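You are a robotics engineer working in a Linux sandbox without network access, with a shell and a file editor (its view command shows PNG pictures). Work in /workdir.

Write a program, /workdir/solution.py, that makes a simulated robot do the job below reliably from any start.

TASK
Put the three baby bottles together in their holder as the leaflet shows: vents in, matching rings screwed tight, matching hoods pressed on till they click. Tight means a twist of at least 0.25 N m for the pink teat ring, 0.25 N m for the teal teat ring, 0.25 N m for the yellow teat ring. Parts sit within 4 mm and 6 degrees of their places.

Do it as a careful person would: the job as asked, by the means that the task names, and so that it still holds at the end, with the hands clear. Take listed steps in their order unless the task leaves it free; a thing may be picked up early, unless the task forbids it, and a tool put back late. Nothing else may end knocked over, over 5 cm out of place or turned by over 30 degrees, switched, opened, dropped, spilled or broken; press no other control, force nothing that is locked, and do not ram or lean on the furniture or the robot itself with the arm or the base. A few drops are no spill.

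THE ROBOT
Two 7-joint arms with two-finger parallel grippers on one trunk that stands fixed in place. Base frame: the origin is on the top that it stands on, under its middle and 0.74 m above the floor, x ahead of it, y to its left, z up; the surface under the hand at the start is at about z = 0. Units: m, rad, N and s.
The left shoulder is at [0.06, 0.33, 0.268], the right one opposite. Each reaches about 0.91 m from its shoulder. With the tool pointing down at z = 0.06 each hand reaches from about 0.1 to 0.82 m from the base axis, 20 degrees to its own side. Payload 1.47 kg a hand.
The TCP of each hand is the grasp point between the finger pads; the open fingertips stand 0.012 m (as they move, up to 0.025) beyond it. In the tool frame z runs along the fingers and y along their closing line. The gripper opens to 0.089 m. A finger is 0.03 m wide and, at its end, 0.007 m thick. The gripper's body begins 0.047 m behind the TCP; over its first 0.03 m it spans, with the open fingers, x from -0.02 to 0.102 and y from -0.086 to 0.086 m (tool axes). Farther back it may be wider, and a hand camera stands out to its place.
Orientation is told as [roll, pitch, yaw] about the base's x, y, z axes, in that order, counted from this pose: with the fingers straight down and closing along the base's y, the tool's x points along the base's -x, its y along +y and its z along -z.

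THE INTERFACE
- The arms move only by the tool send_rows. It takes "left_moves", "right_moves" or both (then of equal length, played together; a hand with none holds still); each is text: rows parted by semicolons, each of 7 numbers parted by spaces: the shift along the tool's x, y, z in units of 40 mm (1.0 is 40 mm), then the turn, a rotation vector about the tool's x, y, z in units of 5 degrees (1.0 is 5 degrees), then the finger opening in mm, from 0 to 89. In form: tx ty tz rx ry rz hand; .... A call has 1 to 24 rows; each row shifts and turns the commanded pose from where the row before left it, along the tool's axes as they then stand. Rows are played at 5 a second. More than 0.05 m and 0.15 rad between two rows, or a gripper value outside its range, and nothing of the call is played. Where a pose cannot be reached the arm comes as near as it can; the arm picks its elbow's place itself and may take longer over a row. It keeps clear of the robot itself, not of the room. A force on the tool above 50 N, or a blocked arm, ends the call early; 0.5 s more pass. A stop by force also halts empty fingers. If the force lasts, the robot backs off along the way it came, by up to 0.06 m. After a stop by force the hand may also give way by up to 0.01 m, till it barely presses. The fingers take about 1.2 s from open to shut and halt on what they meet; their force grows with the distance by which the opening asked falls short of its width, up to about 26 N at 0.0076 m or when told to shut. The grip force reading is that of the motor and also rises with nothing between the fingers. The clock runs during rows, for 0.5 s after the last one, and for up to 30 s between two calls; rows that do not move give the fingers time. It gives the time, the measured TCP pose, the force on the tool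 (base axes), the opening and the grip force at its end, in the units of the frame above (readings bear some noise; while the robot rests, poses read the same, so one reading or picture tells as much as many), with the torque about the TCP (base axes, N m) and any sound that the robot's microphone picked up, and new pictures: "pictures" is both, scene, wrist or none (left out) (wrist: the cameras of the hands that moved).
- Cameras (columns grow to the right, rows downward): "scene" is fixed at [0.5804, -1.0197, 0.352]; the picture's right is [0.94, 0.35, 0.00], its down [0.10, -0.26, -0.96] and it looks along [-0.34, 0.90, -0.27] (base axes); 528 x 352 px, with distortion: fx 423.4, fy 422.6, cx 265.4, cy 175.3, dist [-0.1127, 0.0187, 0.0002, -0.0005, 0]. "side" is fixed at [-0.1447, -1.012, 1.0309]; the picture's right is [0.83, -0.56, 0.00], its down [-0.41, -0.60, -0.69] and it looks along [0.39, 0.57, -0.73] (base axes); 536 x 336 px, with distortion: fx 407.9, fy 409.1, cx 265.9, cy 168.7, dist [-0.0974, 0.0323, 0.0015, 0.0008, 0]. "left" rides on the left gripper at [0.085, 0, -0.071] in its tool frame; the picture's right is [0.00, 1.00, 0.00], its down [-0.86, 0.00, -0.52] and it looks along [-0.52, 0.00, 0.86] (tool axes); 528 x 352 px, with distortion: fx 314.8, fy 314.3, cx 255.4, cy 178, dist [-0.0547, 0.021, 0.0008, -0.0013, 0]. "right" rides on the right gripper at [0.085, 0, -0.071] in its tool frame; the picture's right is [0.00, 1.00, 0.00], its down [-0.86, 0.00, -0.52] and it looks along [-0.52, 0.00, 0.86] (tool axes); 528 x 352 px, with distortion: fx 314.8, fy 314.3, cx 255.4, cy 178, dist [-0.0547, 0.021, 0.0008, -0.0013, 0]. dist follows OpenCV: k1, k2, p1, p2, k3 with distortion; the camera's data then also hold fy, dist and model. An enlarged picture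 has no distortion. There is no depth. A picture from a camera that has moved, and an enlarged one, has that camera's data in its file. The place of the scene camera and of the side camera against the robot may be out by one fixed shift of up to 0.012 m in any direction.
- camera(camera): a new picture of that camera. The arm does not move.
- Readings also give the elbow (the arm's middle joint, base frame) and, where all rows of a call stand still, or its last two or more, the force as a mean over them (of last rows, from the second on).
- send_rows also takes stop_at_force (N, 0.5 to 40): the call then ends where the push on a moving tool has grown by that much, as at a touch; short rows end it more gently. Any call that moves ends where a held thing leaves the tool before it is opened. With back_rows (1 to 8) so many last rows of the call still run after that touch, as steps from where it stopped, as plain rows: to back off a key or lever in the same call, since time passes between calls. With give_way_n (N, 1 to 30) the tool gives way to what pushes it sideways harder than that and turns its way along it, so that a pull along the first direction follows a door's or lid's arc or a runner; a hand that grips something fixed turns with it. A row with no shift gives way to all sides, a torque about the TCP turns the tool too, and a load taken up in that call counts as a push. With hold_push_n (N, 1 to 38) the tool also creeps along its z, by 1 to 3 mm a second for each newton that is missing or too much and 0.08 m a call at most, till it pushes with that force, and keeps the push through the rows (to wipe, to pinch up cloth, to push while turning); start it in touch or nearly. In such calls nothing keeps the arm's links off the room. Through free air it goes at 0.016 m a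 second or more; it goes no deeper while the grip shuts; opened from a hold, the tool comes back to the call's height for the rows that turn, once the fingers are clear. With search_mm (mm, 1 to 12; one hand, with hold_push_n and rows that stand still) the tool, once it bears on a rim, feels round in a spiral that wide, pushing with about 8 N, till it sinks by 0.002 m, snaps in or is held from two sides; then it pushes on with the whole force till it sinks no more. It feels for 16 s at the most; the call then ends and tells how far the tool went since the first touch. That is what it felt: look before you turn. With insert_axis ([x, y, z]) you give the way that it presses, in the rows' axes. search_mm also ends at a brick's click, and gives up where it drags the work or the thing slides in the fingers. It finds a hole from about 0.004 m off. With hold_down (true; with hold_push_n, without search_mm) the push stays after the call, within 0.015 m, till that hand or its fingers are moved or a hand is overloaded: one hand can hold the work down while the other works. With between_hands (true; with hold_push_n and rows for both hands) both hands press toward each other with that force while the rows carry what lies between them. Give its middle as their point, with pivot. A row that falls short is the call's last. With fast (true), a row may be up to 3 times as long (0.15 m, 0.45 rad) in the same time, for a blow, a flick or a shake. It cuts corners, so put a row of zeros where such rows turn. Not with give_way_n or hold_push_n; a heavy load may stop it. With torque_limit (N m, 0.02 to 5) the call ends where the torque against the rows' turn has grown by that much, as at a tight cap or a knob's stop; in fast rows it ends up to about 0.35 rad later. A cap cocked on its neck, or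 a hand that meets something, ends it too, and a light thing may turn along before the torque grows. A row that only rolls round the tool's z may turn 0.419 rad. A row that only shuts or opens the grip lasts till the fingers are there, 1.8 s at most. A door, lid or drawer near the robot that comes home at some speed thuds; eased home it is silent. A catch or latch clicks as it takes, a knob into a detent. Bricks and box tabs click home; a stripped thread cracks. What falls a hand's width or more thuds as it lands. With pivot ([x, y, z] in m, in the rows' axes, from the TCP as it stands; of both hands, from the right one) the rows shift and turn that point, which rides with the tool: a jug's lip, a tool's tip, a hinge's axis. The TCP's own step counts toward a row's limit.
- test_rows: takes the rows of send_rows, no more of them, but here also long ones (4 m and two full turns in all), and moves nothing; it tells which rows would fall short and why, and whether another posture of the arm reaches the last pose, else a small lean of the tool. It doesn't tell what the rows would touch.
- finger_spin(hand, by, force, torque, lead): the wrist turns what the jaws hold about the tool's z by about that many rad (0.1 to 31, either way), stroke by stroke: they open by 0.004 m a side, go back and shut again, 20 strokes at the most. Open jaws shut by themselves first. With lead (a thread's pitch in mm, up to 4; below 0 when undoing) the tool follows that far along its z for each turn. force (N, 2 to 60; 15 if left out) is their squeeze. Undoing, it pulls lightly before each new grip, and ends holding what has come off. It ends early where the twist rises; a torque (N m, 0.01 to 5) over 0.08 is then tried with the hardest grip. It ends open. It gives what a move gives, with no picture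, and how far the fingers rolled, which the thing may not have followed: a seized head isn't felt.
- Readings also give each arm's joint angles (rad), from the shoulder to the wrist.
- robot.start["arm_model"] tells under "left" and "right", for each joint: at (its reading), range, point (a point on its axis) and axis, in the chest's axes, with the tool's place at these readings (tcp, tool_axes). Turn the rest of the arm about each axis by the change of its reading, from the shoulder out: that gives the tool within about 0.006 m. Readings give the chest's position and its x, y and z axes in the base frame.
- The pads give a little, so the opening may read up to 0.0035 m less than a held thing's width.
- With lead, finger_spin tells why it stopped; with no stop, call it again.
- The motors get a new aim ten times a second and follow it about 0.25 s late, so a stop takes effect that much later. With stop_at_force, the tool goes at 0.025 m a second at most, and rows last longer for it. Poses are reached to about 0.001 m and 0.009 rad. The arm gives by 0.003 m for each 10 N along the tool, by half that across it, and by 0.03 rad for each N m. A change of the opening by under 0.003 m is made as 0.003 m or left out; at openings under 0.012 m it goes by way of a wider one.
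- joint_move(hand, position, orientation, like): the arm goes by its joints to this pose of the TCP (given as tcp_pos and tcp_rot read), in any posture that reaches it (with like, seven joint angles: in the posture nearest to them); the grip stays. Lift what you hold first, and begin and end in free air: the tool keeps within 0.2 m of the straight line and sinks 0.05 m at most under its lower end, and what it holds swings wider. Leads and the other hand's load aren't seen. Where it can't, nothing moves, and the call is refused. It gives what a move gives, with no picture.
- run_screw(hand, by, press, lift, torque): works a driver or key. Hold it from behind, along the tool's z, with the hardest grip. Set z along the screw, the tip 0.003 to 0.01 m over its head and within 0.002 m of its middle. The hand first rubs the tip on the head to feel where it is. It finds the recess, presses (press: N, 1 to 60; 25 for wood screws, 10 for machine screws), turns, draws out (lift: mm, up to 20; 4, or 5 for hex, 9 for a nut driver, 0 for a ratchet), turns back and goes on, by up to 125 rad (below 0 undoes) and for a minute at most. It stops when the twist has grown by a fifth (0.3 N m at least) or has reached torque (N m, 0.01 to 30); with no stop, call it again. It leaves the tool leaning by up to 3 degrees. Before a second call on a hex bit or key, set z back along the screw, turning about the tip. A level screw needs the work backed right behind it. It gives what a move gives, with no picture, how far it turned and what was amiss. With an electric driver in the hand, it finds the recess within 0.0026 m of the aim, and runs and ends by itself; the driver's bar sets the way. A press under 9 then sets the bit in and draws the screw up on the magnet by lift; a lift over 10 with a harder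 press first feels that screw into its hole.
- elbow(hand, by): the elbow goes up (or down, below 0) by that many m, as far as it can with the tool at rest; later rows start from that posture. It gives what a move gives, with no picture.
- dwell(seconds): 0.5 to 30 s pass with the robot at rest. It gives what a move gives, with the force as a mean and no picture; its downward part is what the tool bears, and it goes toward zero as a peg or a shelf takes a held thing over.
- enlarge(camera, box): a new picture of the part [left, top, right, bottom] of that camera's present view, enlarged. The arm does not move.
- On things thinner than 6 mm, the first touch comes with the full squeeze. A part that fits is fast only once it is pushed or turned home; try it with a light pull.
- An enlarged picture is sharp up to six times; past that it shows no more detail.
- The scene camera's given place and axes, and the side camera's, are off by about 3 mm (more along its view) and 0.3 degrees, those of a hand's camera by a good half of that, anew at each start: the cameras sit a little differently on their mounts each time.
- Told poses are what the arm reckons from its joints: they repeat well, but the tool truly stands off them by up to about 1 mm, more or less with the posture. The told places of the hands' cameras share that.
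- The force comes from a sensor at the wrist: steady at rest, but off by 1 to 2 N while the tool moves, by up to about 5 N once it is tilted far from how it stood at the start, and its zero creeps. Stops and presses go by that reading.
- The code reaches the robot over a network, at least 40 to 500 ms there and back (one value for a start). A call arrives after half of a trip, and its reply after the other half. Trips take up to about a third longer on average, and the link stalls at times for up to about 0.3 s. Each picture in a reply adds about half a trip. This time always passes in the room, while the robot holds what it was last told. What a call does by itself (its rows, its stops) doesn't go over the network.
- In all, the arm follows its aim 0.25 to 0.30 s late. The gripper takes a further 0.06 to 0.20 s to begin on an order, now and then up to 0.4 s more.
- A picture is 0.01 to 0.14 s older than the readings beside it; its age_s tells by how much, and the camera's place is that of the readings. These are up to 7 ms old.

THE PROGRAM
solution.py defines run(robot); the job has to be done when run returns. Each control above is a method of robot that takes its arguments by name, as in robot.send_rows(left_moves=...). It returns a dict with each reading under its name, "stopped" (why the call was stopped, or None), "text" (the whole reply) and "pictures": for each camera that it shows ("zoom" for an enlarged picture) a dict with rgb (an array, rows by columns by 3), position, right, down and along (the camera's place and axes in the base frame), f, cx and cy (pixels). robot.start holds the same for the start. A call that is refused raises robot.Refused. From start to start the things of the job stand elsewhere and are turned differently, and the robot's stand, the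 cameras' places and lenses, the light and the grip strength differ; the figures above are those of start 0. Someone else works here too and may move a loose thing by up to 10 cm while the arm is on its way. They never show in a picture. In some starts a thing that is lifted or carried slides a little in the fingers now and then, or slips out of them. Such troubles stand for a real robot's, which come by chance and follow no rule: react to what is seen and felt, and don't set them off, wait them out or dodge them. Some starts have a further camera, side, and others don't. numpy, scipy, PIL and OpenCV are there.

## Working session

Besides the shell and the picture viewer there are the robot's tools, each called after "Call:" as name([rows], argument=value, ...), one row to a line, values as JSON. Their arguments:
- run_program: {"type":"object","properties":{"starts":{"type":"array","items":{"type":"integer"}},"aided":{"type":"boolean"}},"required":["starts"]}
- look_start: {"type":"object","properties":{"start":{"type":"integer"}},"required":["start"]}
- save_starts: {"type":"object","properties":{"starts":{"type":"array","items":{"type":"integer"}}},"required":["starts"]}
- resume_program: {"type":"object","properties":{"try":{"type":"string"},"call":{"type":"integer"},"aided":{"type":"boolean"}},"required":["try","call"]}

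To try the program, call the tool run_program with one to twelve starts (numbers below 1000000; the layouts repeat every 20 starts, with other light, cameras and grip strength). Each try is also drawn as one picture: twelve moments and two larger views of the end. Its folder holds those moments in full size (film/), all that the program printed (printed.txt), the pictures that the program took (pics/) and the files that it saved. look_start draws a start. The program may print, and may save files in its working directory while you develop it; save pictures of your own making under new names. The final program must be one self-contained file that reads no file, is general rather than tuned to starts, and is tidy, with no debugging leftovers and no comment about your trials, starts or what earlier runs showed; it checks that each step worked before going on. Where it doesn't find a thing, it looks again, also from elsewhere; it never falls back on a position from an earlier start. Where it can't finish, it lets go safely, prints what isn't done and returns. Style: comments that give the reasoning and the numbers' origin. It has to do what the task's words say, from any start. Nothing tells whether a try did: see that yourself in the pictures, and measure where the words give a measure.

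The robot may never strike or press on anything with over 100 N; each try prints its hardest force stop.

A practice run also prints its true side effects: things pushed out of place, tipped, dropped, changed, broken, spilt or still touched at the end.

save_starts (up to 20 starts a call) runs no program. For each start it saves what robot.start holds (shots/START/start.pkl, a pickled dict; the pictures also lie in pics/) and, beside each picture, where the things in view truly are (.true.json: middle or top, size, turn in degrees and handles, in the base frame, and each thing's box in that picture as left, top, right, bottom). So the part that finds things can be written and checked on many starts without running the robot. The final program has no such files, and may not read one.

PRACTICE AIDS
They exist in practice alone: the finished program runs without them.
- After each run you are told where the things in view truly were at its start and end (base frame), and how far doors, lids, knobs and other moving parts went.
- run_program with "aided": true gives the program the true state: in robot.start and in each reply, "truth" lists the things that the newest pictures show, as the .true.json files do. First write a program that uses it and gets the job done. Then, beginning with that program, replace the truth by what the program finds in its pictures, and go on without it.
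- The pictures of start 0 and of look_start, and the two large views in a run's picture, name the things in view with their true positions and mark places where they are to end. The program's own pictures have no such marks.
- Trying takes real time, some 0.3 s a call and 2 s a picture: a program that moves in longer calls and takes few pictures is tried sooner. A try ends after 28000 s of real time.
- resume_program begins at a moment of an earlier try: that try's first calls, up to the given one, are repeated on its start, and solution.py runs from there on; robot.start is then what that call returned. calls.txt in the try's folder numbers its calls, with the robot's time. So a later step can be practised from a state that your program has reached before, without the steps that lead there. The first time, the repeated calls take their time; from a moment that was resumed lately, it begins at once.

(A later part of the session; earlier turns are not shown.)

```bash
cd /workdir; cat src/30_things.py
```

```text
# ----------------------------------------------------------------------------- the things of the job

# What a pixel may show. OWN stands for a part's own colour, RIM for the strip round its outline.
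UNKNOWN, TABLE, PLAIN, CLEAR, OWN, RIM = range(6)
PAINT = {"pink": 6, "teal": 7, "yellow": 8, "blue": 9}
COLOURS = ("pink", "teal", "yellow")


class Shape:
    """A solid of revolution. Its z runs up its axis, from its lowest point as it is assembled.
    pieces: convex slices, each (its look, [(z, radius), ...]), measured in enlarged pictures.
    waist: where the pads take it: its z and its width there, how far that lies in from the
        fingertips at most, and how far below it they may reach without touching the table.
    rests: the tilts, in degrees, at which it can lie on the table.
    seat: the height of its lowest point when it has been set in its place on the holder.
    entry: from how far above that it can meet anything on its way in."""

    CELL, SPAN = 0.0005, 0.07

    def __init__(self, name, pieces, waist, rests, seat, entry):
        self.name, self.waist, self.rests, self.seat, self.entry = name, waist, np.radians(rests), seat, entry
        around = heading(np.arange(32) * np.pi / 16)
        self.pieces = [(look, np.vstack([r * around + z * UP for z, r in rings])) for look, rings in pieces]
        self.profile = np.vstack([rings for _, rings in pieces])
        self.height, self.radius = self.profile.max(0)
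        self.bound = np.hypot(self.height / 2, self.radius)
        # Signed distances in the half plane (z, radius), as a table.
        rows, cols = int((self.height + 2 * self.SPAN) / self.CELL), int((self.radius + self.SPAN) / self.CELL)
        z, r = np.arange(rows) * self.CELL - self.SPAN, np.arange(cols) * self.CELL
        inside = (r < self.radius_at(z)[:, None]).astype(np.uint8)
        self.table = self.CELL * (cv2.distanceTransform(1 - inside, cv2.DIST_L2, 5)
                                  - cv2.distanceTransform(inside, cv2.DIST_L2, 5))

    def radius_at(self, z):
        return np.interp(z, *self.profile.T, left=0, right=0)

    def postures(self, tilts=None, count=16):
        """(tilt, towards) for each of its rests, or of these tilts, at so many headings."""
        return [(tilt, towards) for tilt in (self.rests if tilts is None else tilts)
                for towards in np.arange(count if np.sin(tilt) > 0.3 else 1) * 2 * np.pi / count]

    def lowest(self, tilt):
        """Height of its lowest point over its base point."""
        return (self.profile @ [np.cos(tilt), -np.sin(tilt)]).min()


BOTTLE = Shape("bottle", [(OWN, [(0, 0.0255), (0.003, 0.028), (0.080, 0.028)]),
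                          (CLEAR, [(0.080, 0.0275), (0.093, 0.027), (0.106, 0.0215)]),
                          (CLEAR, [(0.106, 0.0215), (0.118, 0.0215)])],
               waist=(0.078, 0.056, 0.0145, 1), rests=(0, 90, 180), seat=0.008, entry=0.024)
VENT = Shape("vent", [(OWN, [(0, 0.004), (0.061, 0.004)]),
                      (OWN, [(0.061, 0.004), (0.0862, 0.0178), (0.0935, 0.0178)]),
                      (OWN, [(0.0935, 0.021), (0.1027, 0.021)])],
             waist=(0.0985, 0.042, 0.009, 1), rests=(79, 10, 180), seat=0.032, entry=0.094)
RING = Shape("teat ring", [(OWN, [(0, 0.0285), (0.0145, 0.0285)]),
                           (OWN, [(0.0145, 0.0258), (0.023, 0.026), (0.0255, 0.024)]),
                           (PLAIN, [(0.0255, 0.0185), (0.032, 0.0185), (0.043, 0.007)]),
                           (PLAIN, [(0.043, 0.006), (0.057, 0.006), (0.0605, 0.003)])],
             waist=(0.011, 0.057, 0.008, 0.008), rests=(0, 90, 120), seat=0.1185, entry=0.017)
HOOD = Shape("hood", [(OWN, [(0, 0.0288), (0.024, 0.0288), (0.0475, 0.0197), (0.0515, 0.015)])],
             waist=(0.016, 0.0575, 0.0115, 0.012), rests=(0, 90, 112, 180), seat=0.130, entry=0.02)
SHAPES = (BOTTLE, VENT, RING, HOOD)  # in the leaflet's order
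RING_HOME = 0.1135  # the height of a ring's foot once it is screwed down


class Part:
    """A bottle, vent, ring or hood, and where it is believed to be."""

    def __init__(self, shape, colour, base=(0, 0, 0), axis=UP):
        self.shape, self.colour, self.paint = shape, colour, PAINT[colour]
        self.base, self.axis = np.array(base, float), unit(axis)
        self.paints, self.hollow = [self.paint], shape is BOTTLE
        self.seen = False  # is its place known?
        self.resting = True  # does it rest on something level, in one of its usual ways?
        self.fast = False  # has it been screwed tight or clicked on?
        self.pinch = np.zeros(3)  # along which line it is squeezed oval, and by what share of its width

    def __str__(self):
        return f"{self.colour} {self.shape.name}"

    def at(self, z):
        return self.base + z * self.axis

    @property
    def middle(self):
        return self.at(self.shape.height / 2)

    @property
    def tilt(self):
        return angle_between(self.axis, UP)

    def copy(self, base=None, axis=None, resting=True):
        part = Part(self.shape, self.colour, self.base if base is None else base, self.axis if axis is None else axis)
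        part.resting = resting
        return part

    def rested(self, tilt, towards=0.0, spot=(0, 0, 0)):
        """A copy that rests on the table with its middle over a spot."""
        axis = heading(towards) * np.sin(tilt) + UP * np.cos(tilt)
        return self.copy(spot - axis * [1, 1, 0] * self.shape.height / 2 - UP * self.shape.lowest(tilt), axis)

    def spheres(self):
        """Spheres (x, y, z, radius) on its axis that cover it."""
        shape, z = self.shape, np.linspace(0.008, self.shape.height - 0.008, 7)
        radii = np.maximum(shape.radius_at(z - 0.006), shape.radius_at(z + 0.006)) + 0.001
        return np.column_stack([self.base + z[:, None] * self.axis, radii])

    def put(self, like):
        self.base, self.axis, self.resting, self.seen = like.base.copy(), like.axis.copy(), like.resting, True

    def move(self, shift, spin=(0, 0, 0)):
        """Shift it, and spin it about its middle."""
        middle, self.axis = self.middle + shift, turn(spin) @ self.axis
        self.base = middle - self.axis * self.shape.height / 2

    def freedom(self):
        """How far a fit may shift and turn it: axes, and the six spreads along and about them.
        What stands flat keeps its height and stays level."""
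        axes = frame_about(self.axis)
        axes = axes_from_xz(np.cross(axes[:, 1], UP), UP)
        if not self.resting:
            return axes, [0.02, 0.02, 0.02, 0.3, 0.3, 0.3]
        if abs(self.axis[2]) > 0.9999:
            return axes, [0.03, 0.03, 0.0002, 1e-5, 1e-5, 1e-5]
        return axes, [0.03, 0.03, 0.002, 0.02 + 0.2 * self.axis[2] ** 2, 0.04, 0.6]

    def pieces(self):
        axes = frame_about(self.axis)
        axes -= np.outer(self.pinch, unit(self.pinch) @ axes)
        return [(self.paint if look == OWN else look, self.base + points @ axes.T) for look, points in self.shape.pieces]

    def distance(self, points):
        shape = self.shape
        out = norm(points - self.middle) - shape.bound
        near = out < shape.SPAN
        d = points[near] - self.base
        z = d @ self.axis
        row = np.clip((z + shape.SPAN) / shape.CELL + 0.5, 0, len(shape.table) - 1).astype(int)
        col = np.minimum(norm(d - z[:, None] * self.axis) / shape.CELL + 0.5, shape.table.shape[1] - 1)
        out[near] = np.maximum(out[near], shape.table[row, col.astype(int)])
        return out


class Hold(Part):
    """A part as it sits at the fingers, placed in the tool's frame. Its axis leans from the tool's
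    -z by lean, towards the camera or else askew of it, and its point at height z lies at (x, depth)
    in that frame."""

    def __init__(self, part, lean, z, x, depth, width, askew=0.0):
        axis = heading(askew) * np.sin(lean) - UP * np.cos(lean)
        super().__init__(part.shape, part.colour, np.array([x, 0, depth]) - z * axis, axis)
        self.part, self.lean, self.z, self.width = part, lean, z, width
        self.tries = 0  # how often it has been on its way to be set down

    @classmethod
    def by_waist(cls, part, lean):
        """A leaning finger's lower corner would meet the table before a low waist lay on the pad.
        The waist is then shifted towards that corner, 15 mm from the pad's middle."""
        z, width, inset, room = part.shape.waist
        if part.shape is BOTTLE and abs(lean) > np.pi / 2:  # from its foot's end, its waist is out of reach
            z = 0.03
        sin, cos = max(abs(np.sin(lean)), 0.01), max(np.cos(lean), 0.3)
        across = np.clip(0.015 - 0.4 * room / sin, 0, 0.009)
        inset = np.clip((room - (0.015 - across) * sin) / cos, 0.005, inset)
        return cls(part, lean, z, -np.sign(lean) * across, finger_reach(width) - inset, width)

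    @classmethod
    def by_tube(cls, vent, lean, z=None):
        """A vent by its 8 mm tube, near the pads' corner that has to clear the table when it lies.
        The pads end 4 mm short of the cone, unless that slants away beyond the fingertips."""
        across = 0.010 * np.clip(4 * (VENT.rests[0] - abs(lean)), -1, 1)
        z = z or (0.042 + across if abs(lean) < np.radians(100) else 0.045)
        return cls(vent, lean, z, np.sign(lean) * across, finger_reach(0.008) - 0.005, 0.008)

    @classmethod
    def by_tip(cls, vent, lean):
        """As far down a lying vent's tube as the fingertips can get round it."""
        return cls.by_tube(vent, lean, 0.026)

    @classmethod
    def kinds(cls, part):
        return (cls.by_waist, cls.by_tube, cls.by_tip) if part.shape is VENT else (cls.by_waist,)

    @classmethod
    def behind(cls, part, top, lean, askew):
        """Not a hold but a push: the shut fingertips stand 10 mm off a lying part's top or foot, and
        8 mm above its axis. At lean 0 they point at that end."""
        off = 0.010 + 0.015 * np.sin(lean) - 0.008 * np.cos(lean)
        lean, z = (lean, part.shape.height + off) if top else (np.pi - lean, -off)
        return cls(part, lean, z, 0, finger_reach(0.012) + 0.008, 0.012, askew)

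    def tool_poses(self, part, spins):
        """The parts are round, so the tool may stand at any spin about a part's axis."""
        R = frame_about(part.axis) @ turn(UP * spins[:, None]) @ frame_about(self.axis).T
        return part.base - R @ self.base, R

    def tool_pose(self, part, near):
        """Of these poses, the one whose axes are nearest to the given ones."""
        now = near @ self.axis
        R = turn(unit(np.cross(now, part.axis)) * angle_between(now, part.axis)) @ near
        return part.base - R @ self.base, R

    def carried(self, p, R, slide=0.006):
        """The part in the room when the tool is at (p, R). It can slide and swing in the pads'
        plane; out of it, it only seems to move, by the camera's own error."""
        part = self.copy(p + R @ self.base, R @ self.axis)
        part.pinch = R @ self.pinch
        part.freedom = lambda: (R, [slide, 0.0005, slide, 0.005, slide / 0.03, 0.005])
        return part


class Fixture:
    """A white thing made of boxes that stands level. Its x runs along its length.
    BOXES: (middle, half sizes, lean about x), measured in pictures; it is searched for by the first."""

    BOXES, CORNER = (), 0.0
    YAWS, NEAREST = (0, 180), 0.05  # it is searched for at these turns (degrees), from this x on
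    SUPPORT = 0.4  # the share of its outline that has to show; a likeness elsewhere has less
    paint, paints, hollow = PLAIN, (), True

    def __init__(self, place=(0, 0), yaw=0.0):
        self.base, self.yaw = np.array([place[0], place[1], 0.0]), yaw

    def __str__(self):
        return type(self).__name__.lower()

    @property
    def middle(self):
        return self.base

    @property
    def axes(self):
        return turn(UP * self.yaw)

    def to_world(self, points):
        return self.base + np.asarray(points, float) @ self.axes.T

    def move(self, shift, spin=(0, 0, 0)):
        self.base, self.yaw = self.base + shift * np.array([1, 1, 0]), self.yaw + spin[2]

    def freedom(self):
        return np.eye(3), [0.03, 0.03, 1e-5, 1e-5, 1e-5, 0.2]

    def boxes(self):
        axes = self.axes
        return [(self.base + axes @ middle, axes @ turn([lean, 0, 0]), np.array(half)) for middle, half, lean in self.BOXES]

    def pieces(self):
        arc = heading((np.arange(16) + 0.5) * np.pi / 8)
        signs = np.vstack([np.sign(arc) + UP, np.sign(arc) - UP])
        return [(PLAIN, middle + (signs * (half - self.CORNER * (1 - UP)) + self.CORNER * np.vstack([arc, arc])) @ axes.T)
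                for middle, axes, half in self.boxes()]

    def distance(self, points):
        return np.min([box_distance(points, *box) for box in self.boxes()], 0)


class Holder(Fixture):
    BOXES, CORNER = [((0, 0, 0.016), (0.128, 0.042, 0.016), 0)], 0.01
    WELLS = (-0.086, 0.0, 0.086)
    paints = [PAINT[colour] for colour in COLOURS]  # on its labels
    order = None  # the colours of its wells, once the labels are read

    def well(self, colour):
        return self.to_world([self.WELLS[self.order.index(colour)], 0, 0])


class Stand(Fixture):
    BOXES = [((0, 0, 0.101), (0.107, 0.032, 0.002), 0), ((0, 0, 0.002), (0.11, 0.042, 0.002), 0),
             ((-0.105, 0, 0.052), (0.002, 0.032, 0.05), 0), ((0.105, 0, 0.052), (0.002, 0.032, 0.05), 0)]


class Leaflet(Fixture):
    BOXES = [((0, 0, 0.002), (0.21, 0.0965, 0.002), 0), ((0, -0.003, 0.1325), (0.21, 0.002, 0.161), -0.61)]
    YAWS, NEAREST, SUPPORT = (-120, -58), 0.4, 0.3  # it faces the robot; its back is against a white wall

    def wall_distance(self, points):
        """The leaflet stands with its back to a wall."""
        return self.base[0] + 0.08 - points[..., 0]
```

```bash
cd /workdir; cat src/70_plans.py
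```

```text
# ----------------------------------------------------------------------------- planning

# A way to have the hand at a part. part: as it then stands; (p, R): the tool's pose there;
# back, q: the corners of the empty hand's path from p back to where it hovers, and its postures;
# lift, q_lifted: the corners of the loaded hand's path from p on, and the posture at its end.
Way = namedtuple("Way", "cost hand hold part p R opening back q lift q_lifted")

SPINS = np.radians(np.arange(0, 360, 15))
LEANS = np.radians([0, 180] + [sign * lean for lean in (15, 30, 40, 50, 60, 72, 87, 110, 135) for sign in (-1, 1)])


def first(plans):
    """The first of some plans that has come out, or None."""
    return next(filter(None, plans), None)


def way_back(p, R, opening, slant=None):
    """The empty hand comes in along its own axis over the last 65 mm, which takes the fingertips
    past the tallest part. Gives where that begins and where it hovers before, at travel height,
    both counted from p. Unless a slant is given, it comes down so that the part stays in view."""
    spheres, near = hand_spheres(opening), -0.065 * R[..., 2]
    slant = unit(UP - R[..., 2] if slant is None else slant)
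    lowest = (p + near)[..., 2] + (R[..., 2, :] @ spheres[:, :3].T - spheres[:, 3]).min(-1)
    rise = np.maximum((Mover.TRAVEL_HEIGHT - lowest) / np.maximum(slant[..., 2], 0.5), 0.03)
    return np.stack([near, near + slant * rise[..., None]])


def stations(corners):
    """Points along the lines between corners, closer at each line's start."""
    return np.stack([corners[0]] + [a + (b - a) * k for a, b in zip(corners, corners[1:])
                                    for k in (0.12, 0.27, 0.43, 0.6, 0.8, 1)], -2)


def arc(p, R, centre, angles):
    """Poses swung clockwise, as seen from above, about the upright through centre."""
    swing = turn(-UP * np.asarray(angles)[:, None])
    return centre + (swing @ (p - centre)[..., None, :, None])[..., 0], swing @ R[..., None, :, :]


class Planner:
    """Chooses hands, holds and postures for the scene as it stands. A cost of 1 is as bad as a
    tool that leans by 1 rad. The arm that is not being planned for is taken as parked.
    whim: a random cost of up to this much for each hold, so that a failed plan is not repeated."""

    CROWD = 0.2  # m: how far from its work a leaning hand can meet a loose part
    EASY = 2.5  # a way that costs more has next to no room somewhere

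    def __init__(self, mover, whim=0.0):
        self.mover, self.scene, self.whim, self.known = mover, mover.scene, whim, {}

    def along(self, hand, q, p, R, spheres, skip, close):
        """Follow paths (p, R)[path, station] from postures q. Gives the postures and a cost at each
        station, infinite where it won't do. The things in close are those being worked on, whose
        places are known to a millimetre; the others get 2.5 mm at least, and 20 mm if they can."""
        mover, arm, shape = self.mover, self.mover.arms[hand], p.shape[:2]
        p, R = p.reshape(-1, 3), np.broadcast_to(R, shape + (3, 3)).reshape(-1, 3, 3)
        q, good = arm.follow(p, R, np.repeat(q, shape[1], 0), steps=9)
        things, table, robot = mover.gaps(hand, q, spheres, [skip, *close], mover.body(other(hand), mover.parked(other(hand))))
        points = p[:, None] + spheres[:, :3] @ np.swapaxes(R, 1, 2)
        for thing in close:
            good &= (thing.distance(points) - spheres[:, 3]).min(1) > 0.001
        for balk in mover.unreached[hand]:
            good &= (norm(p - balk[0]) > 0.04) | (angle_between(R[..., 2], balk[1][:, 2]) > 0.15)
        good &= (things > 0.0025) & (table > 0.002) & (robot > 0.01) & (arm.room(q) > 0)
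        tight = np.clip(1 - np.array([things / 0.02, robot / 0.04, arm.room(q) / 0.3]), 0, 1)
        cost = np.where(good, [1.5, 1, 0.5] @ tight ** 2, np.inf).reshape(shape)
        q = q.reshape(shape + (7,))
        # Near a singular posture the joints race, and the robot would not follow as reckoned.
        cost[:, 1:] += np.where(np.abs(np.diff(q, axis=1)).max(2) > 0.6, np.inf, 0)
        return q, cost

    def ways(self, hand, hold, part, gape, under=(), lift=None, slant=None, spins=SPINS):
        """The ways for a hand to come to a part with its fingers wider by gape, and if a lift is
        given, to go along that with the part; the best first."""
        opening, shut = hold.width + gape, hand_spheres(hold.width)
        # Round an upright part the spins are squared to the holder, whose wells leave little room.
        p, R = hold.tool_poses(part, spins + self.scene.holder.yaw * (part.tilt < 0.1))
        points = p[:, None] + shut[:, :3] @ np.swapaxes(R, 1, 2)
        free = (np.minimum(self.scene.distance(points, [hold.part]), points[..., 2]) - shut[:, 3]).min(1) > 0.001
        q, index = self.mover.arms[hand].solve(p[free], R[free], (0, 0.7, -0.7), (1, -1)) if free.any() else ((), ())
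        if not len(q):
            return []
        p, R = p[free][index], R[free][index]
        back = way_back(p, R, opening, slant)
        postures, cost = self.along(hand, q, stations([p, *(p + back)]), R[:, None], hand_spheres(opening),
                                    hold.part, [part, *under])
        cost, lifted = cost.max(1), q
        if lift is not None:
            path, more = self.along(hand, q, stations([p + step for step in lift]), R[:, None], shut, hold.part, under)
            cost, lifted = np.maximum(cost, more.max(1)), path[:, -1]
        # Best are an upright tool, level jaws, an upright elbow, a plain wrist and a short way there.
        cost += angle_between(R[..., 2], -UP) ** 2 + 2 * R[:, 2, 1] ** 2 + np.abs(q) @ [0, 0, 0.15, 0, 0.08, 0, 0.03]
        cost += 0.04 * norm((q - self.mover.joints(hand)) * JOINT_WEIGHTS) + 30 * (0.02 - gape)
        cost += 0.5 * (q[:, 5] < 0.3) + self.whim * self.mover.random.uniform()
        return [Way(cost[i], hand, hold, part, p[i], R[i], opening, back[:, i], postures[i], lift, lifted[i])
                for i in np.argsort(cost) if cost[i] < np.inf]

    def gaps_along(self, part, path, skip):
        """The gaps between a part's spheres and the other things as it is shifted along a path."""
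        spheres, steps = part.spheres(), np.vstack([np.linspace(a, b, 40) for a, b in zip(path, path[1:])])
        return self.scene.distance(spheres[:, :3] + steps[:, None], skip) - spheres[:, 3]

    def lifts(self, part, skip):
        """Paths that take a part up to travel height: straight up, or else drawn out from under
        something first. It may touch things at the start, but what has come clear has to stay so,
        by 10 mm if possible: the stand tips at a touch that the wrist can't feel."""
        spheres = part.spheres()
        top = UP * max(part.shape.entry + 0.05, Mover.TRAVEL_HEIGHT - (spheres[:, 2] - spheres[:, 3]).min())
        straight, paths = [0 * UP, top], []
        for path in [straight] + [[0 * UP, 0.008 * UP, 0.008 * UP + out, top + out] for far in (0.03, 0.06, 0.09, 0.12)
                                  for out in far * heading(SPINS[::2])]:
            gaps = self.gaps_along(part, path, skip)
            nearest = gaps[gaps < np.maximum.accumulate(gaps) - 0.002].min(initial=0.01)
            if path is straight and nearest == 0.01:
                return [straight]
            if nearest > 0.004:
                paths.append((norm(path[-1] - top) - 15 * nearest, path))
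        if not paths and part.axis[2] > 0.9:  # what seems to be above an upright part is a hole that it stands in
            return [straight]
        return [path for _, path in sorted(paths, key=lambda pair: pair[0])[:5]]

    def carrying(self, hand, hold, pose, under=()):
        """The ways to take a part up from a pose, which are also those to set it down there."""
        if under and hold.shape is VENT:
            pose = self.over_rim(hold, pose)
            if pose.base[2] > VENT.seat + 0.025:  # that would be dropping it
                return []
        found = []
        for lift, gape in itertools.product(self.lifts(pose, [hold.part, *under]), (0.02, 0.011)):
            if not found or (found[0].cost > 1.5 and gape < 0.02):
                found = sorted(found + self.ways(hand, hold, pose, gape, under, lift), key=lambda way: way.cost)
        return found

    @staticmethod
    def over_rim(hold, seat):
        """The fingers reach below a vent's flange, so it is let go where they clear the bottle's
        rim by 3 mm, and slides home by its weight."""
        pads = hand_spheres(hold.width)
        pads = pads[pads[:, 2] > -0.02]
        lowest = seat.base[2] + ((pads[:, :3] - hold.base) @ hold.axis - pads[:, 3]).min()
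        return seat.copy(seat.base + UP * max(BOTTLE.seat + BOTTLE.height + 0.003 - lowest, 0))

    def transfer(self, part, start, end, under=(), hold=Hold.by_waist):
        """Ways to pick a part up at start with a hold that also lets it be put at end, or None."""
        def options(hand, lean, pose, below):
            key = hand, hold, lean, part, pose
                self.known[key] = self.carrying(hand, hold(part, lean), pose, below)

        def blind(lean):  # a vent whose flange faces the camera hides its tube
            return 0.8 * (part.shape is VENT and 0.4 < lean < 1.3)

        def least_cost(lean):
            return (abs(lean) - start.tilt) ** 2 + (abs(lean) - end.tilt) ** 2 + blind(lean)

        best, cost = None, 7.0
        for lean, hand in itertools.product(sorted(LEANS, key=least_cost), HANDS):
            # Between them the two ends always cost some 0.4 more than their leaning does.
            if least_cost(lean) + 0.4 < cost and self.known.get((hand, hold, lean, part, end), True):
                picks = options(hand, lean, start, ())
                puts = picks and options(hand, lean, end, under)
                if puts and picks[0].cost + puts[0].cost + blind(lean) < cost:
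                    best, cost = picks, picks[0].cost + puts[0].cost + blind(lean)
        return best

    def table_poses(self, part):
        """Poses on free spots of the table that both arms reach; its usual way of resting first."""
        spots = np.array([(x, y, 0) for x in np.arange(0.14, 0.53, 0.025) for y in np.arange(-0.35, 0.36, 0.025)])
        room = self.scene.distance(spots + 0.02 * UP, [part])
        score, chosen = np.minimum(room, 0.11) - 0.12 * norm(spots - [0.33, 0, 0]) - (room < 0.05), []
        for point in self.scene.crowded:
            score -= 0.2 * (norm((spots - point)[:, :2]) < self.CROWD)
        for i in np.argsort(-score):
            if score[i] > -0.5 and len(chosen) < 5 and all(norm(spots[i] - spot) > 0.1 for spot in chosen):
                chosen.append(spots[i])
        for tilt, spot in itertools.product(part.shape.rests[:1 if part.shape is VENT else 2], chosen):
            for towards in SPINS[::4] if tilt else [0]:
                pose = part.rested(tilt, towards, spot)
                if (self.scene.distance(pose.spheres()[:, :3], [part]) - pose.spheres()[:, 3]).min() > 0.015:
                    yield pose

    def direct(self, part, seat, under):
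        return self.transfer(part, part, seat, under)

    def detour(self, part, seat, under, hold=Hold.by_waist):
        """Ways to pick a part up and lay it on the table so that it can be taken to its seat."""
        for pose in self.table_poses(part):
            picks = self.transfer(part, part, pose, hold=hold)
            if picks and self.transfer(part, pose, seat, under):
                return picks

    def detour_by_tube(self, part, seat, under):
        return first(self.detour(part, seat, under, hold) for hold in Hold.kinds(part)[1:])

    def aside(self, part, hold=Hold.by_waist):
        """Ways to pick a part up and lay it on any free spot."""
        return first(self.transfer(part, part, pose, hold=hold) for pose in itertools.islice(self.table_poses(part), 12))

    def clearing(self, work):
        """Ways to pick up the nearest loose part that may keep the hands from their work on another."""
        self.scene.crowded = [work.middle] + self.scene.crowded[:1]
        apart = {part: norm((part.middle - work.middle)[:2]) for part in self.scene.loose() if part.seen and part is not work}
        return first(self.aside(part) for part in sorted(apart, key=apart.get) if apart[part] < self.CROWD)

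    def laying(self, hand, hold, seat=None, under=()):
        """Ways to lay a held part on the table; if possible so that it can be taken to its seat."""
        fallback = None
        for pose in self.table_poses(hold.part):
            puts = self.carrying(hand, hold, pose)
            if puts and (seat is None or self.transfer(hold.part, pose, seat, under)):
                return puts
            fallback = fallback or puts
        return fallback

    def takeable(self, part, pose, most=np.inf):
        """Could a lying part be picked up from a pose, at less than this cost?"""
        return any(way.cost < most for lean in np.radians([-87, -72, 72, 87, -50, 50, -110, 110]) for hand in HANDS
                   for hold in Hold.kinds(part)[:2] for way in self.carrying(hand, hold(part, lean), pose))

    def forestalling(self):
        """Ways to lay a vent aside early, if the bottles would bar the way to it from their wells."""
        scene, loose = self.scene, [part for part in self.scene.loose() if part.seen]
        scene.foreseen = [scene.seat(part, part.colour) for part in loose if part.shape is BOTTLE]
        barred = [part for part in loose if part.shape is VENT and not self.takeable(part, part, self.EASY)
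                  and any(norm(part.middle - bottle.base) < 0.15 for bottle in scene.foreseen)]
        scene.foreseen = []
        return first(self.aside(part, hold) for part in barred for hold in Hold.kinds(part))

    def pushing(self, part):
        """Ways to slide a part that lies against something out about along its length, the hand
        going broadside or, through a narrow gap, edgeways. A vent's tip is too low to be pushed."""
        ends = (True, False)[:1 if part.shape is VENT else 2] if abs(part.axis[2]) < 0.6 else ()
        for far, top, aside in itertools.product((0.04, 0.07, 0.11, 0.16), ends, (0, 0.1, -0.1, 0.2, -0.2)):
            along = heading(np.arctan2(part.axis[1], part.axis[0]) + np.pi * top + aside)
            gaps = self.gaps_along(part, [0 * UP, far * along], [part])
            if gaps.min() > min(gaps[0].min(), 0) - 0.003 and self.takeable(part, part.copy(part.base + far * along)):
                for leans in ([72, 87, 110], [15, 30, 50]):
                    holds = [Hold.behind(part, top, lean, askew) for lean in np.radians(leans) for askew in SPINS[::6]]
                    ways = [way for hand in HANDS for hold in holds
                            for way in self.ways(hand, hold, part, 0, lift=[0 * UP, (far + 0.01) * along])]
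                    if ways:
                        return sorted(ways, key=lambda way: way.cost)

    def pressing(self, stack):
        """Ways to bring the shut fingertips 5 mm over a hood's flat top; if the tool has to lean,
        their lower corner goes over the middle."""
        hood = stack[-1]
        holds = [Hold(hood, lean, HOOD.height, -0.012 * np.sign(lean), finger_reach(0.012) + 0.005, 0.012)
                 for lean in np.radians([0, -15, 15, -30, 30])]
        return sorted((way for hand in HANDS for hold in holds for way in self.ways(hand, hold, hood, 0, stack[:-1])),
                      key=lambda way: way.cost)

    def steadying(self, hand, stack):
        """Ways to hold a bottle from the side, midway between the holder and the ring. The camera
        is out of the other hand's way underneath, where it lets the tool lean by 60 degrees. Close
        to the robot it may have to go on top, or the hand may have to come in from the front."""
        found = {}
        for spins, slant in itertools.product((SPINS, SPINS + SPINS[1] / 2), (None, UP + heading(0))):
            for lean in np.radians([-60, -48, 60, 75, 88]) if len(found) < 30 else ():
                hold = Hold(stack[0], lean, 0.058, 0, 0.010, BOTTLE.waist[1])
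                for way in self.ways(hand, hold, stack[0], 0.012, stack[1:], slant=slant, spins=spins):
                    found.setdefault((lean, *way.p.round(5), round(way.q[0, 2] / 0.7)), way)  # one for each elbow
        return sorted(found.values(), key=lambda way: way.cost - 0.8 * way.hold.lean ** 2 + 0.5 * (way.hold.lean > 0))[:40]

    def screwing(self, stack):
        """A bottle spins in its well, so it takes both hands. Gives plans, the best first: (cost,
        the way of the hand that turns the ring, its stroke in rad, the way of the steadying hand)."""
        ring, plans, angles = stack[-1], [], np.arange(0, 2.1, 0.25)
        steadying = {hand: self.steadying(other(hand), stack) for hand in HANDS}
        for lean, hand in itertools.product(np.radians([0, -15, 15, -30, 30]), HANDS):
            hold = Hold.by_waist(ring, lean)
            ways = self.ways(hand, hold, ring, 0.012, stack[:-1])[:50] if steadying[hand] else []
            if not ways or (lean and len(plans) > 3):
                continue
            spheres = hand_spheres(ways[0].opening)
            p, R, back = (np.array([getattr(way, name) for way in ways]) for name in ("p", "R", "q"))
            stroke, cost = self.along(hand, back[:, 0], *arc(p, R, ring.base, angles), spheres, ring, stack[:-1])
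            centres, radii = self.padded(hand, np.concatenate([stroke, back], 1), spheres)
            for steady in steadying[hand]:
                theirs, their_radii = self.padded(steady.hand, steady.q, hand_spheres(steady.opening))
                gaps = sphere_gaps(centres, radii, theirs[0], their_radii)
                # The turning hand waits at its hover while the other comes in.
                waiting = sphere_gaps(centres[:, -1:], radii, theirs, their_radii).min(1)
                clear = (gaps[:, :len(angles)] > 0.002) & (cost < np.inf)
                length = angles[np.maximum(np.cumprod(clear, 1).sum(1) - 1, 0)]
                length *= (gaps[:, len(angles):].min(1) > 0.002) & (waiting > 0.005)
                total = [way.cost + steady.cost for way in ways] + 1.5 / np.maximum(length, 1e-3)
                best = np.argmin(total)
                if length[best] > 0:
                    plans.append((total[best], ways[best], length[best], steady))
        return sorted(plans, key=lambda plan: plan[0])

    def padded(self, hand, q, spheres):
        """An arm's spheres, those of its links 8 mm fatter: the robot places its elbow itself."""
        centres, radii = self.mover.arms[hand].spheres(q.reshape(-1, 7), spheres)
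        return centres.reshape(q.shape[:-1] + (-1, 3)), radii + 0.008 * (np.arange(len(radii)) < len(ARM_SPHERES))
```

```bash
cd /workdir; cat src/80_job.py
```

```text
# ----------------------------------------------------------------------------- the job


class Job:
    """Works through the leaflet's steps: bottles into their wells, vents, teat rings, hoods.
    Each step is chosen from the scene as it is then believed to be, so that after any trouble
    it is enough to back out and look."""

    PATIENCE = 8  # troubles in a row at one well before it is left as it is
    TIGHT = 0.35  # N m: the 0.25 asked, 0.05 that the thread takes to run, and 0.05 for the sensor's error
    PITCH = 0.004 / (2 * np.pi)  # m that a ring sinks for each rad

    def __init__(self, robot):
        self.scene = Scene()
        self.mover = Mover(robot, self.scene)
        self.eyes = Eyes(self.mover)
        self.exits = []  # for each hand that is in among the things: (hand, opening, corners of its way out)
        self.troubles = Counter()  # by well
        self.well = None  # the one being worked on
        self.doubt = True  # does the table have to be surveyed?
        # A refused call, or a picture on which the geometry breaks down, is met like any other trouble.
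        self.mishaps = Trouble, robot.Refused, ValueError, IndexError, cv2.error

    # --- what to do next

    def stage(self, colour):
        """How many of the leaflet's steps are done in a well."""
        stack = self.scene.stacks[colour]
        return len(stack) - bool(stack and stack[-1].shape in (RING, HOOD) and not stack[-1].fast)

    def due(self):
        wells = [colour for colour in COLOURS if self.stage(colour) < len(SHAPES) and self.troubles[colour] < self.PATIENCE]
        return [colour for colour in wells if self.stage(colour) == min(map(self.stage, wells))]

    def work(self):
        checked = False
        for _ in range(150):  # some 35 steps are needed
            try:
                self.withdraw()
                if self.doubt and not any(self.mover.load.values()):
                    self.eyes.survey()
                    self.doubt, checked = False, True
                if self.due():
                    checked = False
                    self.step()
                elif checked or any(self.mover.load.values()):
                    return
                else:
                    self.doubt = True  # a last look over it all
            except self.mishaps as trouble:
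                print(f"Trouble: {trouble}.")
                self.doubt = self.doubt or not isinstance(trouble, Replan)
                self.troubles.update([self.well] if self.well else COLOURS)
                self.well = None
                if min(self.troubles[colour] for colour in COLOURS) > self.PATIENCE:
                    return

    def step(self):
        scene, wells = self.scene, self.due()
        planner = Planner(self.mover, whim=0.5 * max(max(self.troubles[colour] for colour in wells) - 1, 0))
        for hand in HANDS:
            if self.mover.load[hand]:
                return self.deliver(planner, hand, wells)
        for self.well in wells:
            stack = scene.stacks[self.well]
            if len(stack) > self.stage(self.well):
                plan, act = (planner.screwing, self.screw) if stack[-1].shape is RING else (planner.pressing, self.click)
                ways = plan(stack)
                if not ways:
                    return self.make_room(planner, stack[-1])
                act(ways, stack[-1])
                stack[-1].fast, self.troubles[self.well] = True, 0
                return
        tasks = [(part, colour) for part in scene.loose() for colour in wells if part.seen and scene.fits(part, colour)]
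        if not tasks:
            raise Trouble(f"a part for the {self.well} bottle is missing")
        ways = self.stage(self.well) == 0 and not any(self.troubles[colour] > 3 for colour in wells) and planner.forestalling()
        if ways:
            return self.pick(ways)
        for most, plan, (part, self.well) in itertools.product(
                (planner.EASY, np.inf), (planner.direct, planner.detour, planner.detour_by_tube), tasks):
            ways = plan(part, scene.seat(part, self.well), scene.under(self.well))
            if ways and ways[0].cost < most:
                return self.pick(ways)
        for part, self.well in tasks:
            ways = planner.pushing(part)
            if ways:
                return self.push(ways)
        self.make_room(planner, tasks[-1][0])

    def make_room(self, planner, work):
        ways = planner.clearing(work)
        if not ways:
            raise Trouble(f"the {work} can't be reached")
        self.pick(ways)

    def deliver(self, planner, hand, wells):
        """Take a held part to its seat; or to the table, if this hold won't do or keeps failing, or
        if the hand is needed for a survey."""
        scene, hold, seat, under = self.scene, self.mover.load[hand], None, ()
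        hold.tries += 1
        for self.well in (colour for colour in wells if scene.fits(hold.part, colour)):
            seat, under = scene.seat(hold.part, self.well), scene.under(self.well)
            ways = not self.doubt and hold.tries <= 3 and planner.carrying(hand, hold, seat, under)
            if ways:
                return self.put(ways, self.well)
        self.put(planner.laying(hand, hold, seat, under))
        self.troubles.update([self.well])

    def finish(self):
        """Lay down what is held, take the arms away, and tell what is left."""
        mover = self.mover
        for hand in 2 * HANDS:
            try:
                self.withdraw()
                if mover.load[hand]:
                    self.put(Planner(mover).laying(hand, mover.load[hand]))
                mover.park(hand)
            except self.mishaps as trouble:
                print(f"Trouble: {trouble}.")
        steps = ("bottle in its well", "vent in", "teat ring screwed tight", "hood clicked on")
        left = [f"{colour}: {', '.join(steps[self.stage(colour):])}" for colour in COLOURS if self.stage(colour) < len(steps)]
        print("Not done: " + "; ".join(left) + "." if left else "All three bottles are put together.")

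    # --- getting in and out

    def reach(self, ways, loaded=False):
        """Travel to the start of the first of these ways to which there is a route."""
        for way in (ways or [])[:6]:
            self.mover.use(way.hand)
            if not loaded:
                self.mover.grip(way.hand, way.opening)
            if self.mover.travel(way.hand, way.q_lifted if loaded else way.q[-1]):
                return way
        raise Trouble("there is no clear way")

    def approach(self, way, colour=None):
        """From its hover, bring an empty hand to a loose part, or to the stack in a well. It looks
        twice on the way, since things may have been moved. Gives the tool's pose there."""
        mover, hand, part, p, R = self.mover, way.hand, way.hold.part, way.p, way.R
        self.exits.append((hand, way.opening, p + way.back))
        for offset in way.back[::-1]:
            mover.slide(hand, p + offset, R)
            self.look(hand, part.middle, colour, None if colour else part)
            p, R = self.corrected(way, part)
        mover.slide(hand, p - 0.06 * R[:, 2], R)
        self.exits[-1] = hand, way.opening, p + way.back
        mover.slide(hand, p, stop_at_force=5)
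        return p, R

    def look(self, hand, point, colour=None, part=None):
        """Take a close look at a well or at a loose part, and at what stands round it."""
        view = self.eyes.close_view(hand, point)
        if part and not self.eyes.shows([view], part):
            raise Trouble(f"the {part} is not where it was")
        if colour and self.eyes.well_shows(view, colour) is False:
            raise Trouble(f"the {self.scene.under(colour)[-1]} is not in its place")
        if self.troubles[self.well] < 3:  # what has outlasted several surveys is a trick of the light
            self.eyes.check_round(view, point)

    @staticmethod
    def corrected(way, part):
        """The tool's pose for a part as it is now known, if the plan's clearances still hold there."""
        p, R = way.hold.tool_pose(part, way.R)
        if norm(p - way.p) > 0.007 or norm(turn_between(R, way.R)) > 0.1:
            raise Replan(f"the {part} is a little off")
        return p, R

    def withdraw(self):
        """Take the hands out of tight places as they came, the last one in first."""
        mover = self.mover
        self.check_loads()
        while self.exits:
            hand, opening, corners = self.exits.pop()
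            if opening and abs(mover.asked[hand] - opening) > 0.001:
                mover.grip(hand, opening)
            for corner in corners:
                for _ in range(2):  # a part that slips out stops the move
                    if corner[2] < mover.pose(hand)[0][2] - 0.002 or not mover.rows(hand, corner):
                        break
        self.check_loads()

    def check_loads(self):
        """The fingers shut further once a part has slipped out."""
        for hand, hold in self.mover.load.items():
            if hold and self.mover.opening(hand) < 0.6 * hold.width:
                hold.part.base, self.mover.load[hand] = self.mover.pose(hand)[0], None
                raise Trouble(f"the {hold.part} has slipped out")

    # --- taking and putting

    def close_on(self, hand, hold):
        self.mover.grip(hand, 0)
        # The pads give up to 3.5 mm, and a hood's thin wall as much again.
        if not 0.85 * hold.width - 0.003 < self.mover.opening(hand) < hold.width + 0.003:
            raise Trouble(f"the fingers have missed the {hold.part}")

    def pick(self, ways):
        way = self.reach(ways)
        p = self.approach(way)[0]
        self.close_on(way.hand, way.hold)
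        self.mover.load[way.hand], way.hold.part.seen = way.hold, False
        self.exits[-1] = way.hand, None, [p + step for step in way.lift[1:]]
        self.withdraw()

    def push(self, ways):
        way = self.reach(ways)
        p, part = self.approach(way)[0], way.hold.part
        self.mover.rows(way.hand, p + way.lift[1], stop_at_force=4)
        shift = (self.mover.pose(way.hand)[0] - p) * [1, 1, 0]
        self.exits[-1] = way.hand, None, [p, *(p + way.back)]
        part.base = part.base + shift - 0.01 * unit(shift)
        self.doubt = True  # it may have rolled
        self.troubles.update([self.well])

    def put(self, ways, colour=None):
        """Set the held part into a well, or on the table. It may have slid in the fingers, so it is
        measured with its place in one picture from above, and again just before they meet."""
        scene, mover = self.scene, self.mover
        way = self.reach(ways, loaded=True)
        hand, hold, part, p, R = way.hand, way.hold, way.hold.part, way.p, way.R
        hanging = colour and part.shape is VENT
        self.exits.append((hand, None, [p + step for step in way.lift[1:]]))
        above = UP * (0.012 + (part.shape.entry if colour else 0.01))
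        for offset in (way.lift[-1], above):
            mover.slide(hand, p + offset, R)
            self.check_loads()
            self.look(hand, way.part.middle, colour)
            seat = scene.seat(part, colour) if colour else way.part
            goal = Planner.over_rim(hold, seat) if hanging else seat
            p, R = self.corrected(way, goal)
        mover.slide(hand, p + above, R)
        free = mover.force(hand)[2]
        mover.rows(hand, p - UP * (0 if hanging else 0.004), stop_at_force=3)
        if colour and not hanging:
            self.work_in(hand, free, p[2], ring=part.shape is RING)
        self.check_loads()
        now = hold.carried(*mover.pose(hand))
        if colour and (now.base[2] > goal.base[2] + 0.004 or norm(now.base - goal.base) > 0.012):
            raise Replan(f"the {part} does not go down")
        mover.press(hand, 0.5, free, deepest=np.inf)
        self.exits[-1] = hand, way.opening, mover.pose(hand)[0] + way.back
        mover.load[hand] = None
        part.put(seat)
        if colour:
            scene.stacks[colour].append(part)
        self.withdraw()
        self.look(hand, seat.middle, colour, None if colour else part)
        if colour:
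            self.troubles[colour] = 0

    def work_in(self, hand, free, height, ring):
        """A part that is a millimetre or two off catches on the rim. A light push slides it in, well
        short of the 20 N at which it would slide in the fingers; failing that, it feels round."""
        mover = self.mover
        if ring or mover.pose(hand)[0][2] > height + 0.002:
            mover.press(hand, 11, free, deepest=height - 0.004)
        if mover.pose(hand)[0][2] > height + 0.0035:
            mover.rows(hand, hold_push_n=10, search_mm=4, insert_axis=(-UP @ mover.aim[hand][1]).tolist())

    # --- fastening

    def screw(self, plans, ring):
        """One hand holds the bottle while the other turns the ring, stroke by stroke."""
        mover = self.mover
        way, stroke, steady = self.take_places(plans)
        self.approach(steady, ring.colour)
        self.close_on(steady.hand, steady.hold)
        hand, (p, R) = way.hand, self.approach(way, ring.colour)
        turned, start = 0.0, ring.base[2]
        # The thread has 1.4 turns, and up to one more may pass before it takes.
        for _ in range(int(6 * np.pi / stroke) + 3):
            free, zero = mover.force(hand)[2], self.twist(hand, ring)
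            self.close_on(hand, way.hold)
            mover.press(hand, 5, free, deepest=p[2] - 0.008)
            angle, tight = self.turn_ring(hand, ring, stroke, zero)
            turned += angle
            ring.base[2] = RING_HOME if tight else max(start - self.PITCH * turned, RING_HOME)
            if tight:
                return self.withdraw()
            mover.grip(hand, way.opening)
            p = way.hold.tool_pose(ring, R)[0]
            back = arc(p, R, ring.base, np.linspace(angle, 0, int(abs(angle) / 0.12) + 2))
            if mover.trace(hand, list(zip(*back)), stop_at_force=8):
                raise Trouble(f"the {hand} hand has met something by the {ring}")
            if norm(mover.pose(hand)[0] - p) > 0.002:
                mover.slide(hand, p, R)
        raise Trouble(f"the {ring} does not tighten")

    def take_places(self, plans):
        """Bring both hands to their hovers. The arm that goes first may bar the other's way."""
        mover = self.mover
        for _, way, stroke, steady in plans[:8]:
            for first, second in ((way, steady), (steady, way)):
                mover.use(first.hand)
                mover.grip(first.hand, first.opening)
                mover.grip(second.hand, second.opening)
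                if mover.travel(first.hand, first.q[-1]) and mover.travel(second.hand, second.q[-1]):
                    return way, stroke, steady
        raise Trouble("there is no room to screw the ring on")

    def twist(self, hand, ring):
        """The torque on the tool about a ring's axis, against screwing it on."""
        lever = self.mover.pose(hand)[0] - ring.base
        return self.mover.state[hand + "_torque"][2] + np.cross(lever, self.mover.force(hand))[2]

    def swing(self, hand, ring, angle, **options):
        """Swing the tool clockwise about a ring, sinking with the thread. Gives how far it went."""
        mover = self.mover
        before, angles = mover.pose(hand)[1], np.linspace(0, angle, int(angle / 0.1) + 2)[1:]
        p, R = arc(*mover.aim[hand], ring.base, angles)
        stopped = mover.trace(hand, list(zip(p - UP * self.PITCH * angles[:, None], R)), **options)
        if (stopped and "torque" not in stopped) or mover.opening(hand) < RING.waist[1] - 0.004:
            raise Trouble(f"the grip on the {ring} is lost")
        return -(before @ turn_between(before, mover.pose(hand)[1]))[2]

    def turn_ring(self, hand, ring, stroke, zero):
        """One stroke; gives how far it went and whether the ring is tight. Once the ring is down, the
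        twist grows by 0.08 N m for each 0.1 rad, which is as far as a stop overruns, so the last of it
        is done in small steps. A stop also slackens the arm: the twist tells only after such a step."""
        turned, easy, firm = 0.0, 1, 0
        while turned < stroke - 0.03:
            if easy > 1:
                angle, easy = self.swing(hand, ring, stroke - turned, torque_limit=0.08), 0
            else:
                angle, twist = self.swing(hand, ring, 0.035), self.twist(hand, ring) - zero
                easy, firm = easy + 1 if twist < 0.11 else 0, firm + (twist > self.TIGHT - 0.06)
                if twist >= self.TIGHT or firm > 6:  # over many readings, the sensor's error evens out
                    return turned + angle, True
            turned += angle
            if angle < 0.005:  # the arm is at the end of its reach
                break
        return turned, False

    def click(self, ways, hood):
        """Press a hood down with the shut fingertips, a few newtons at a time, till it is heard."""
        mover, way = self.mover, self.reach(ways)
        hand, p = way.hand, self.approach(way, hood.colour)[0]
        free, mover.heard = mover.force(hand)[2], ""
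        if not mover.rows(hand, p - 0.012 * UP, stop_at_force=3):
            raise Trouble(f"the {hood} is not to be felt")
        for newtons in range(12, 39, 4):  # push fits take up to 30 N
            mover.press(hand, newtons, free, deepest=p[2] - 0.012)
            if "snap" in mover.heard or "click" in mover.heard:
                return self.withdraw()
        raise Trouble(f"the {hood} does not click")


def run(robot):
    job = Job(robot)
    job.work()
    job.finish()
```

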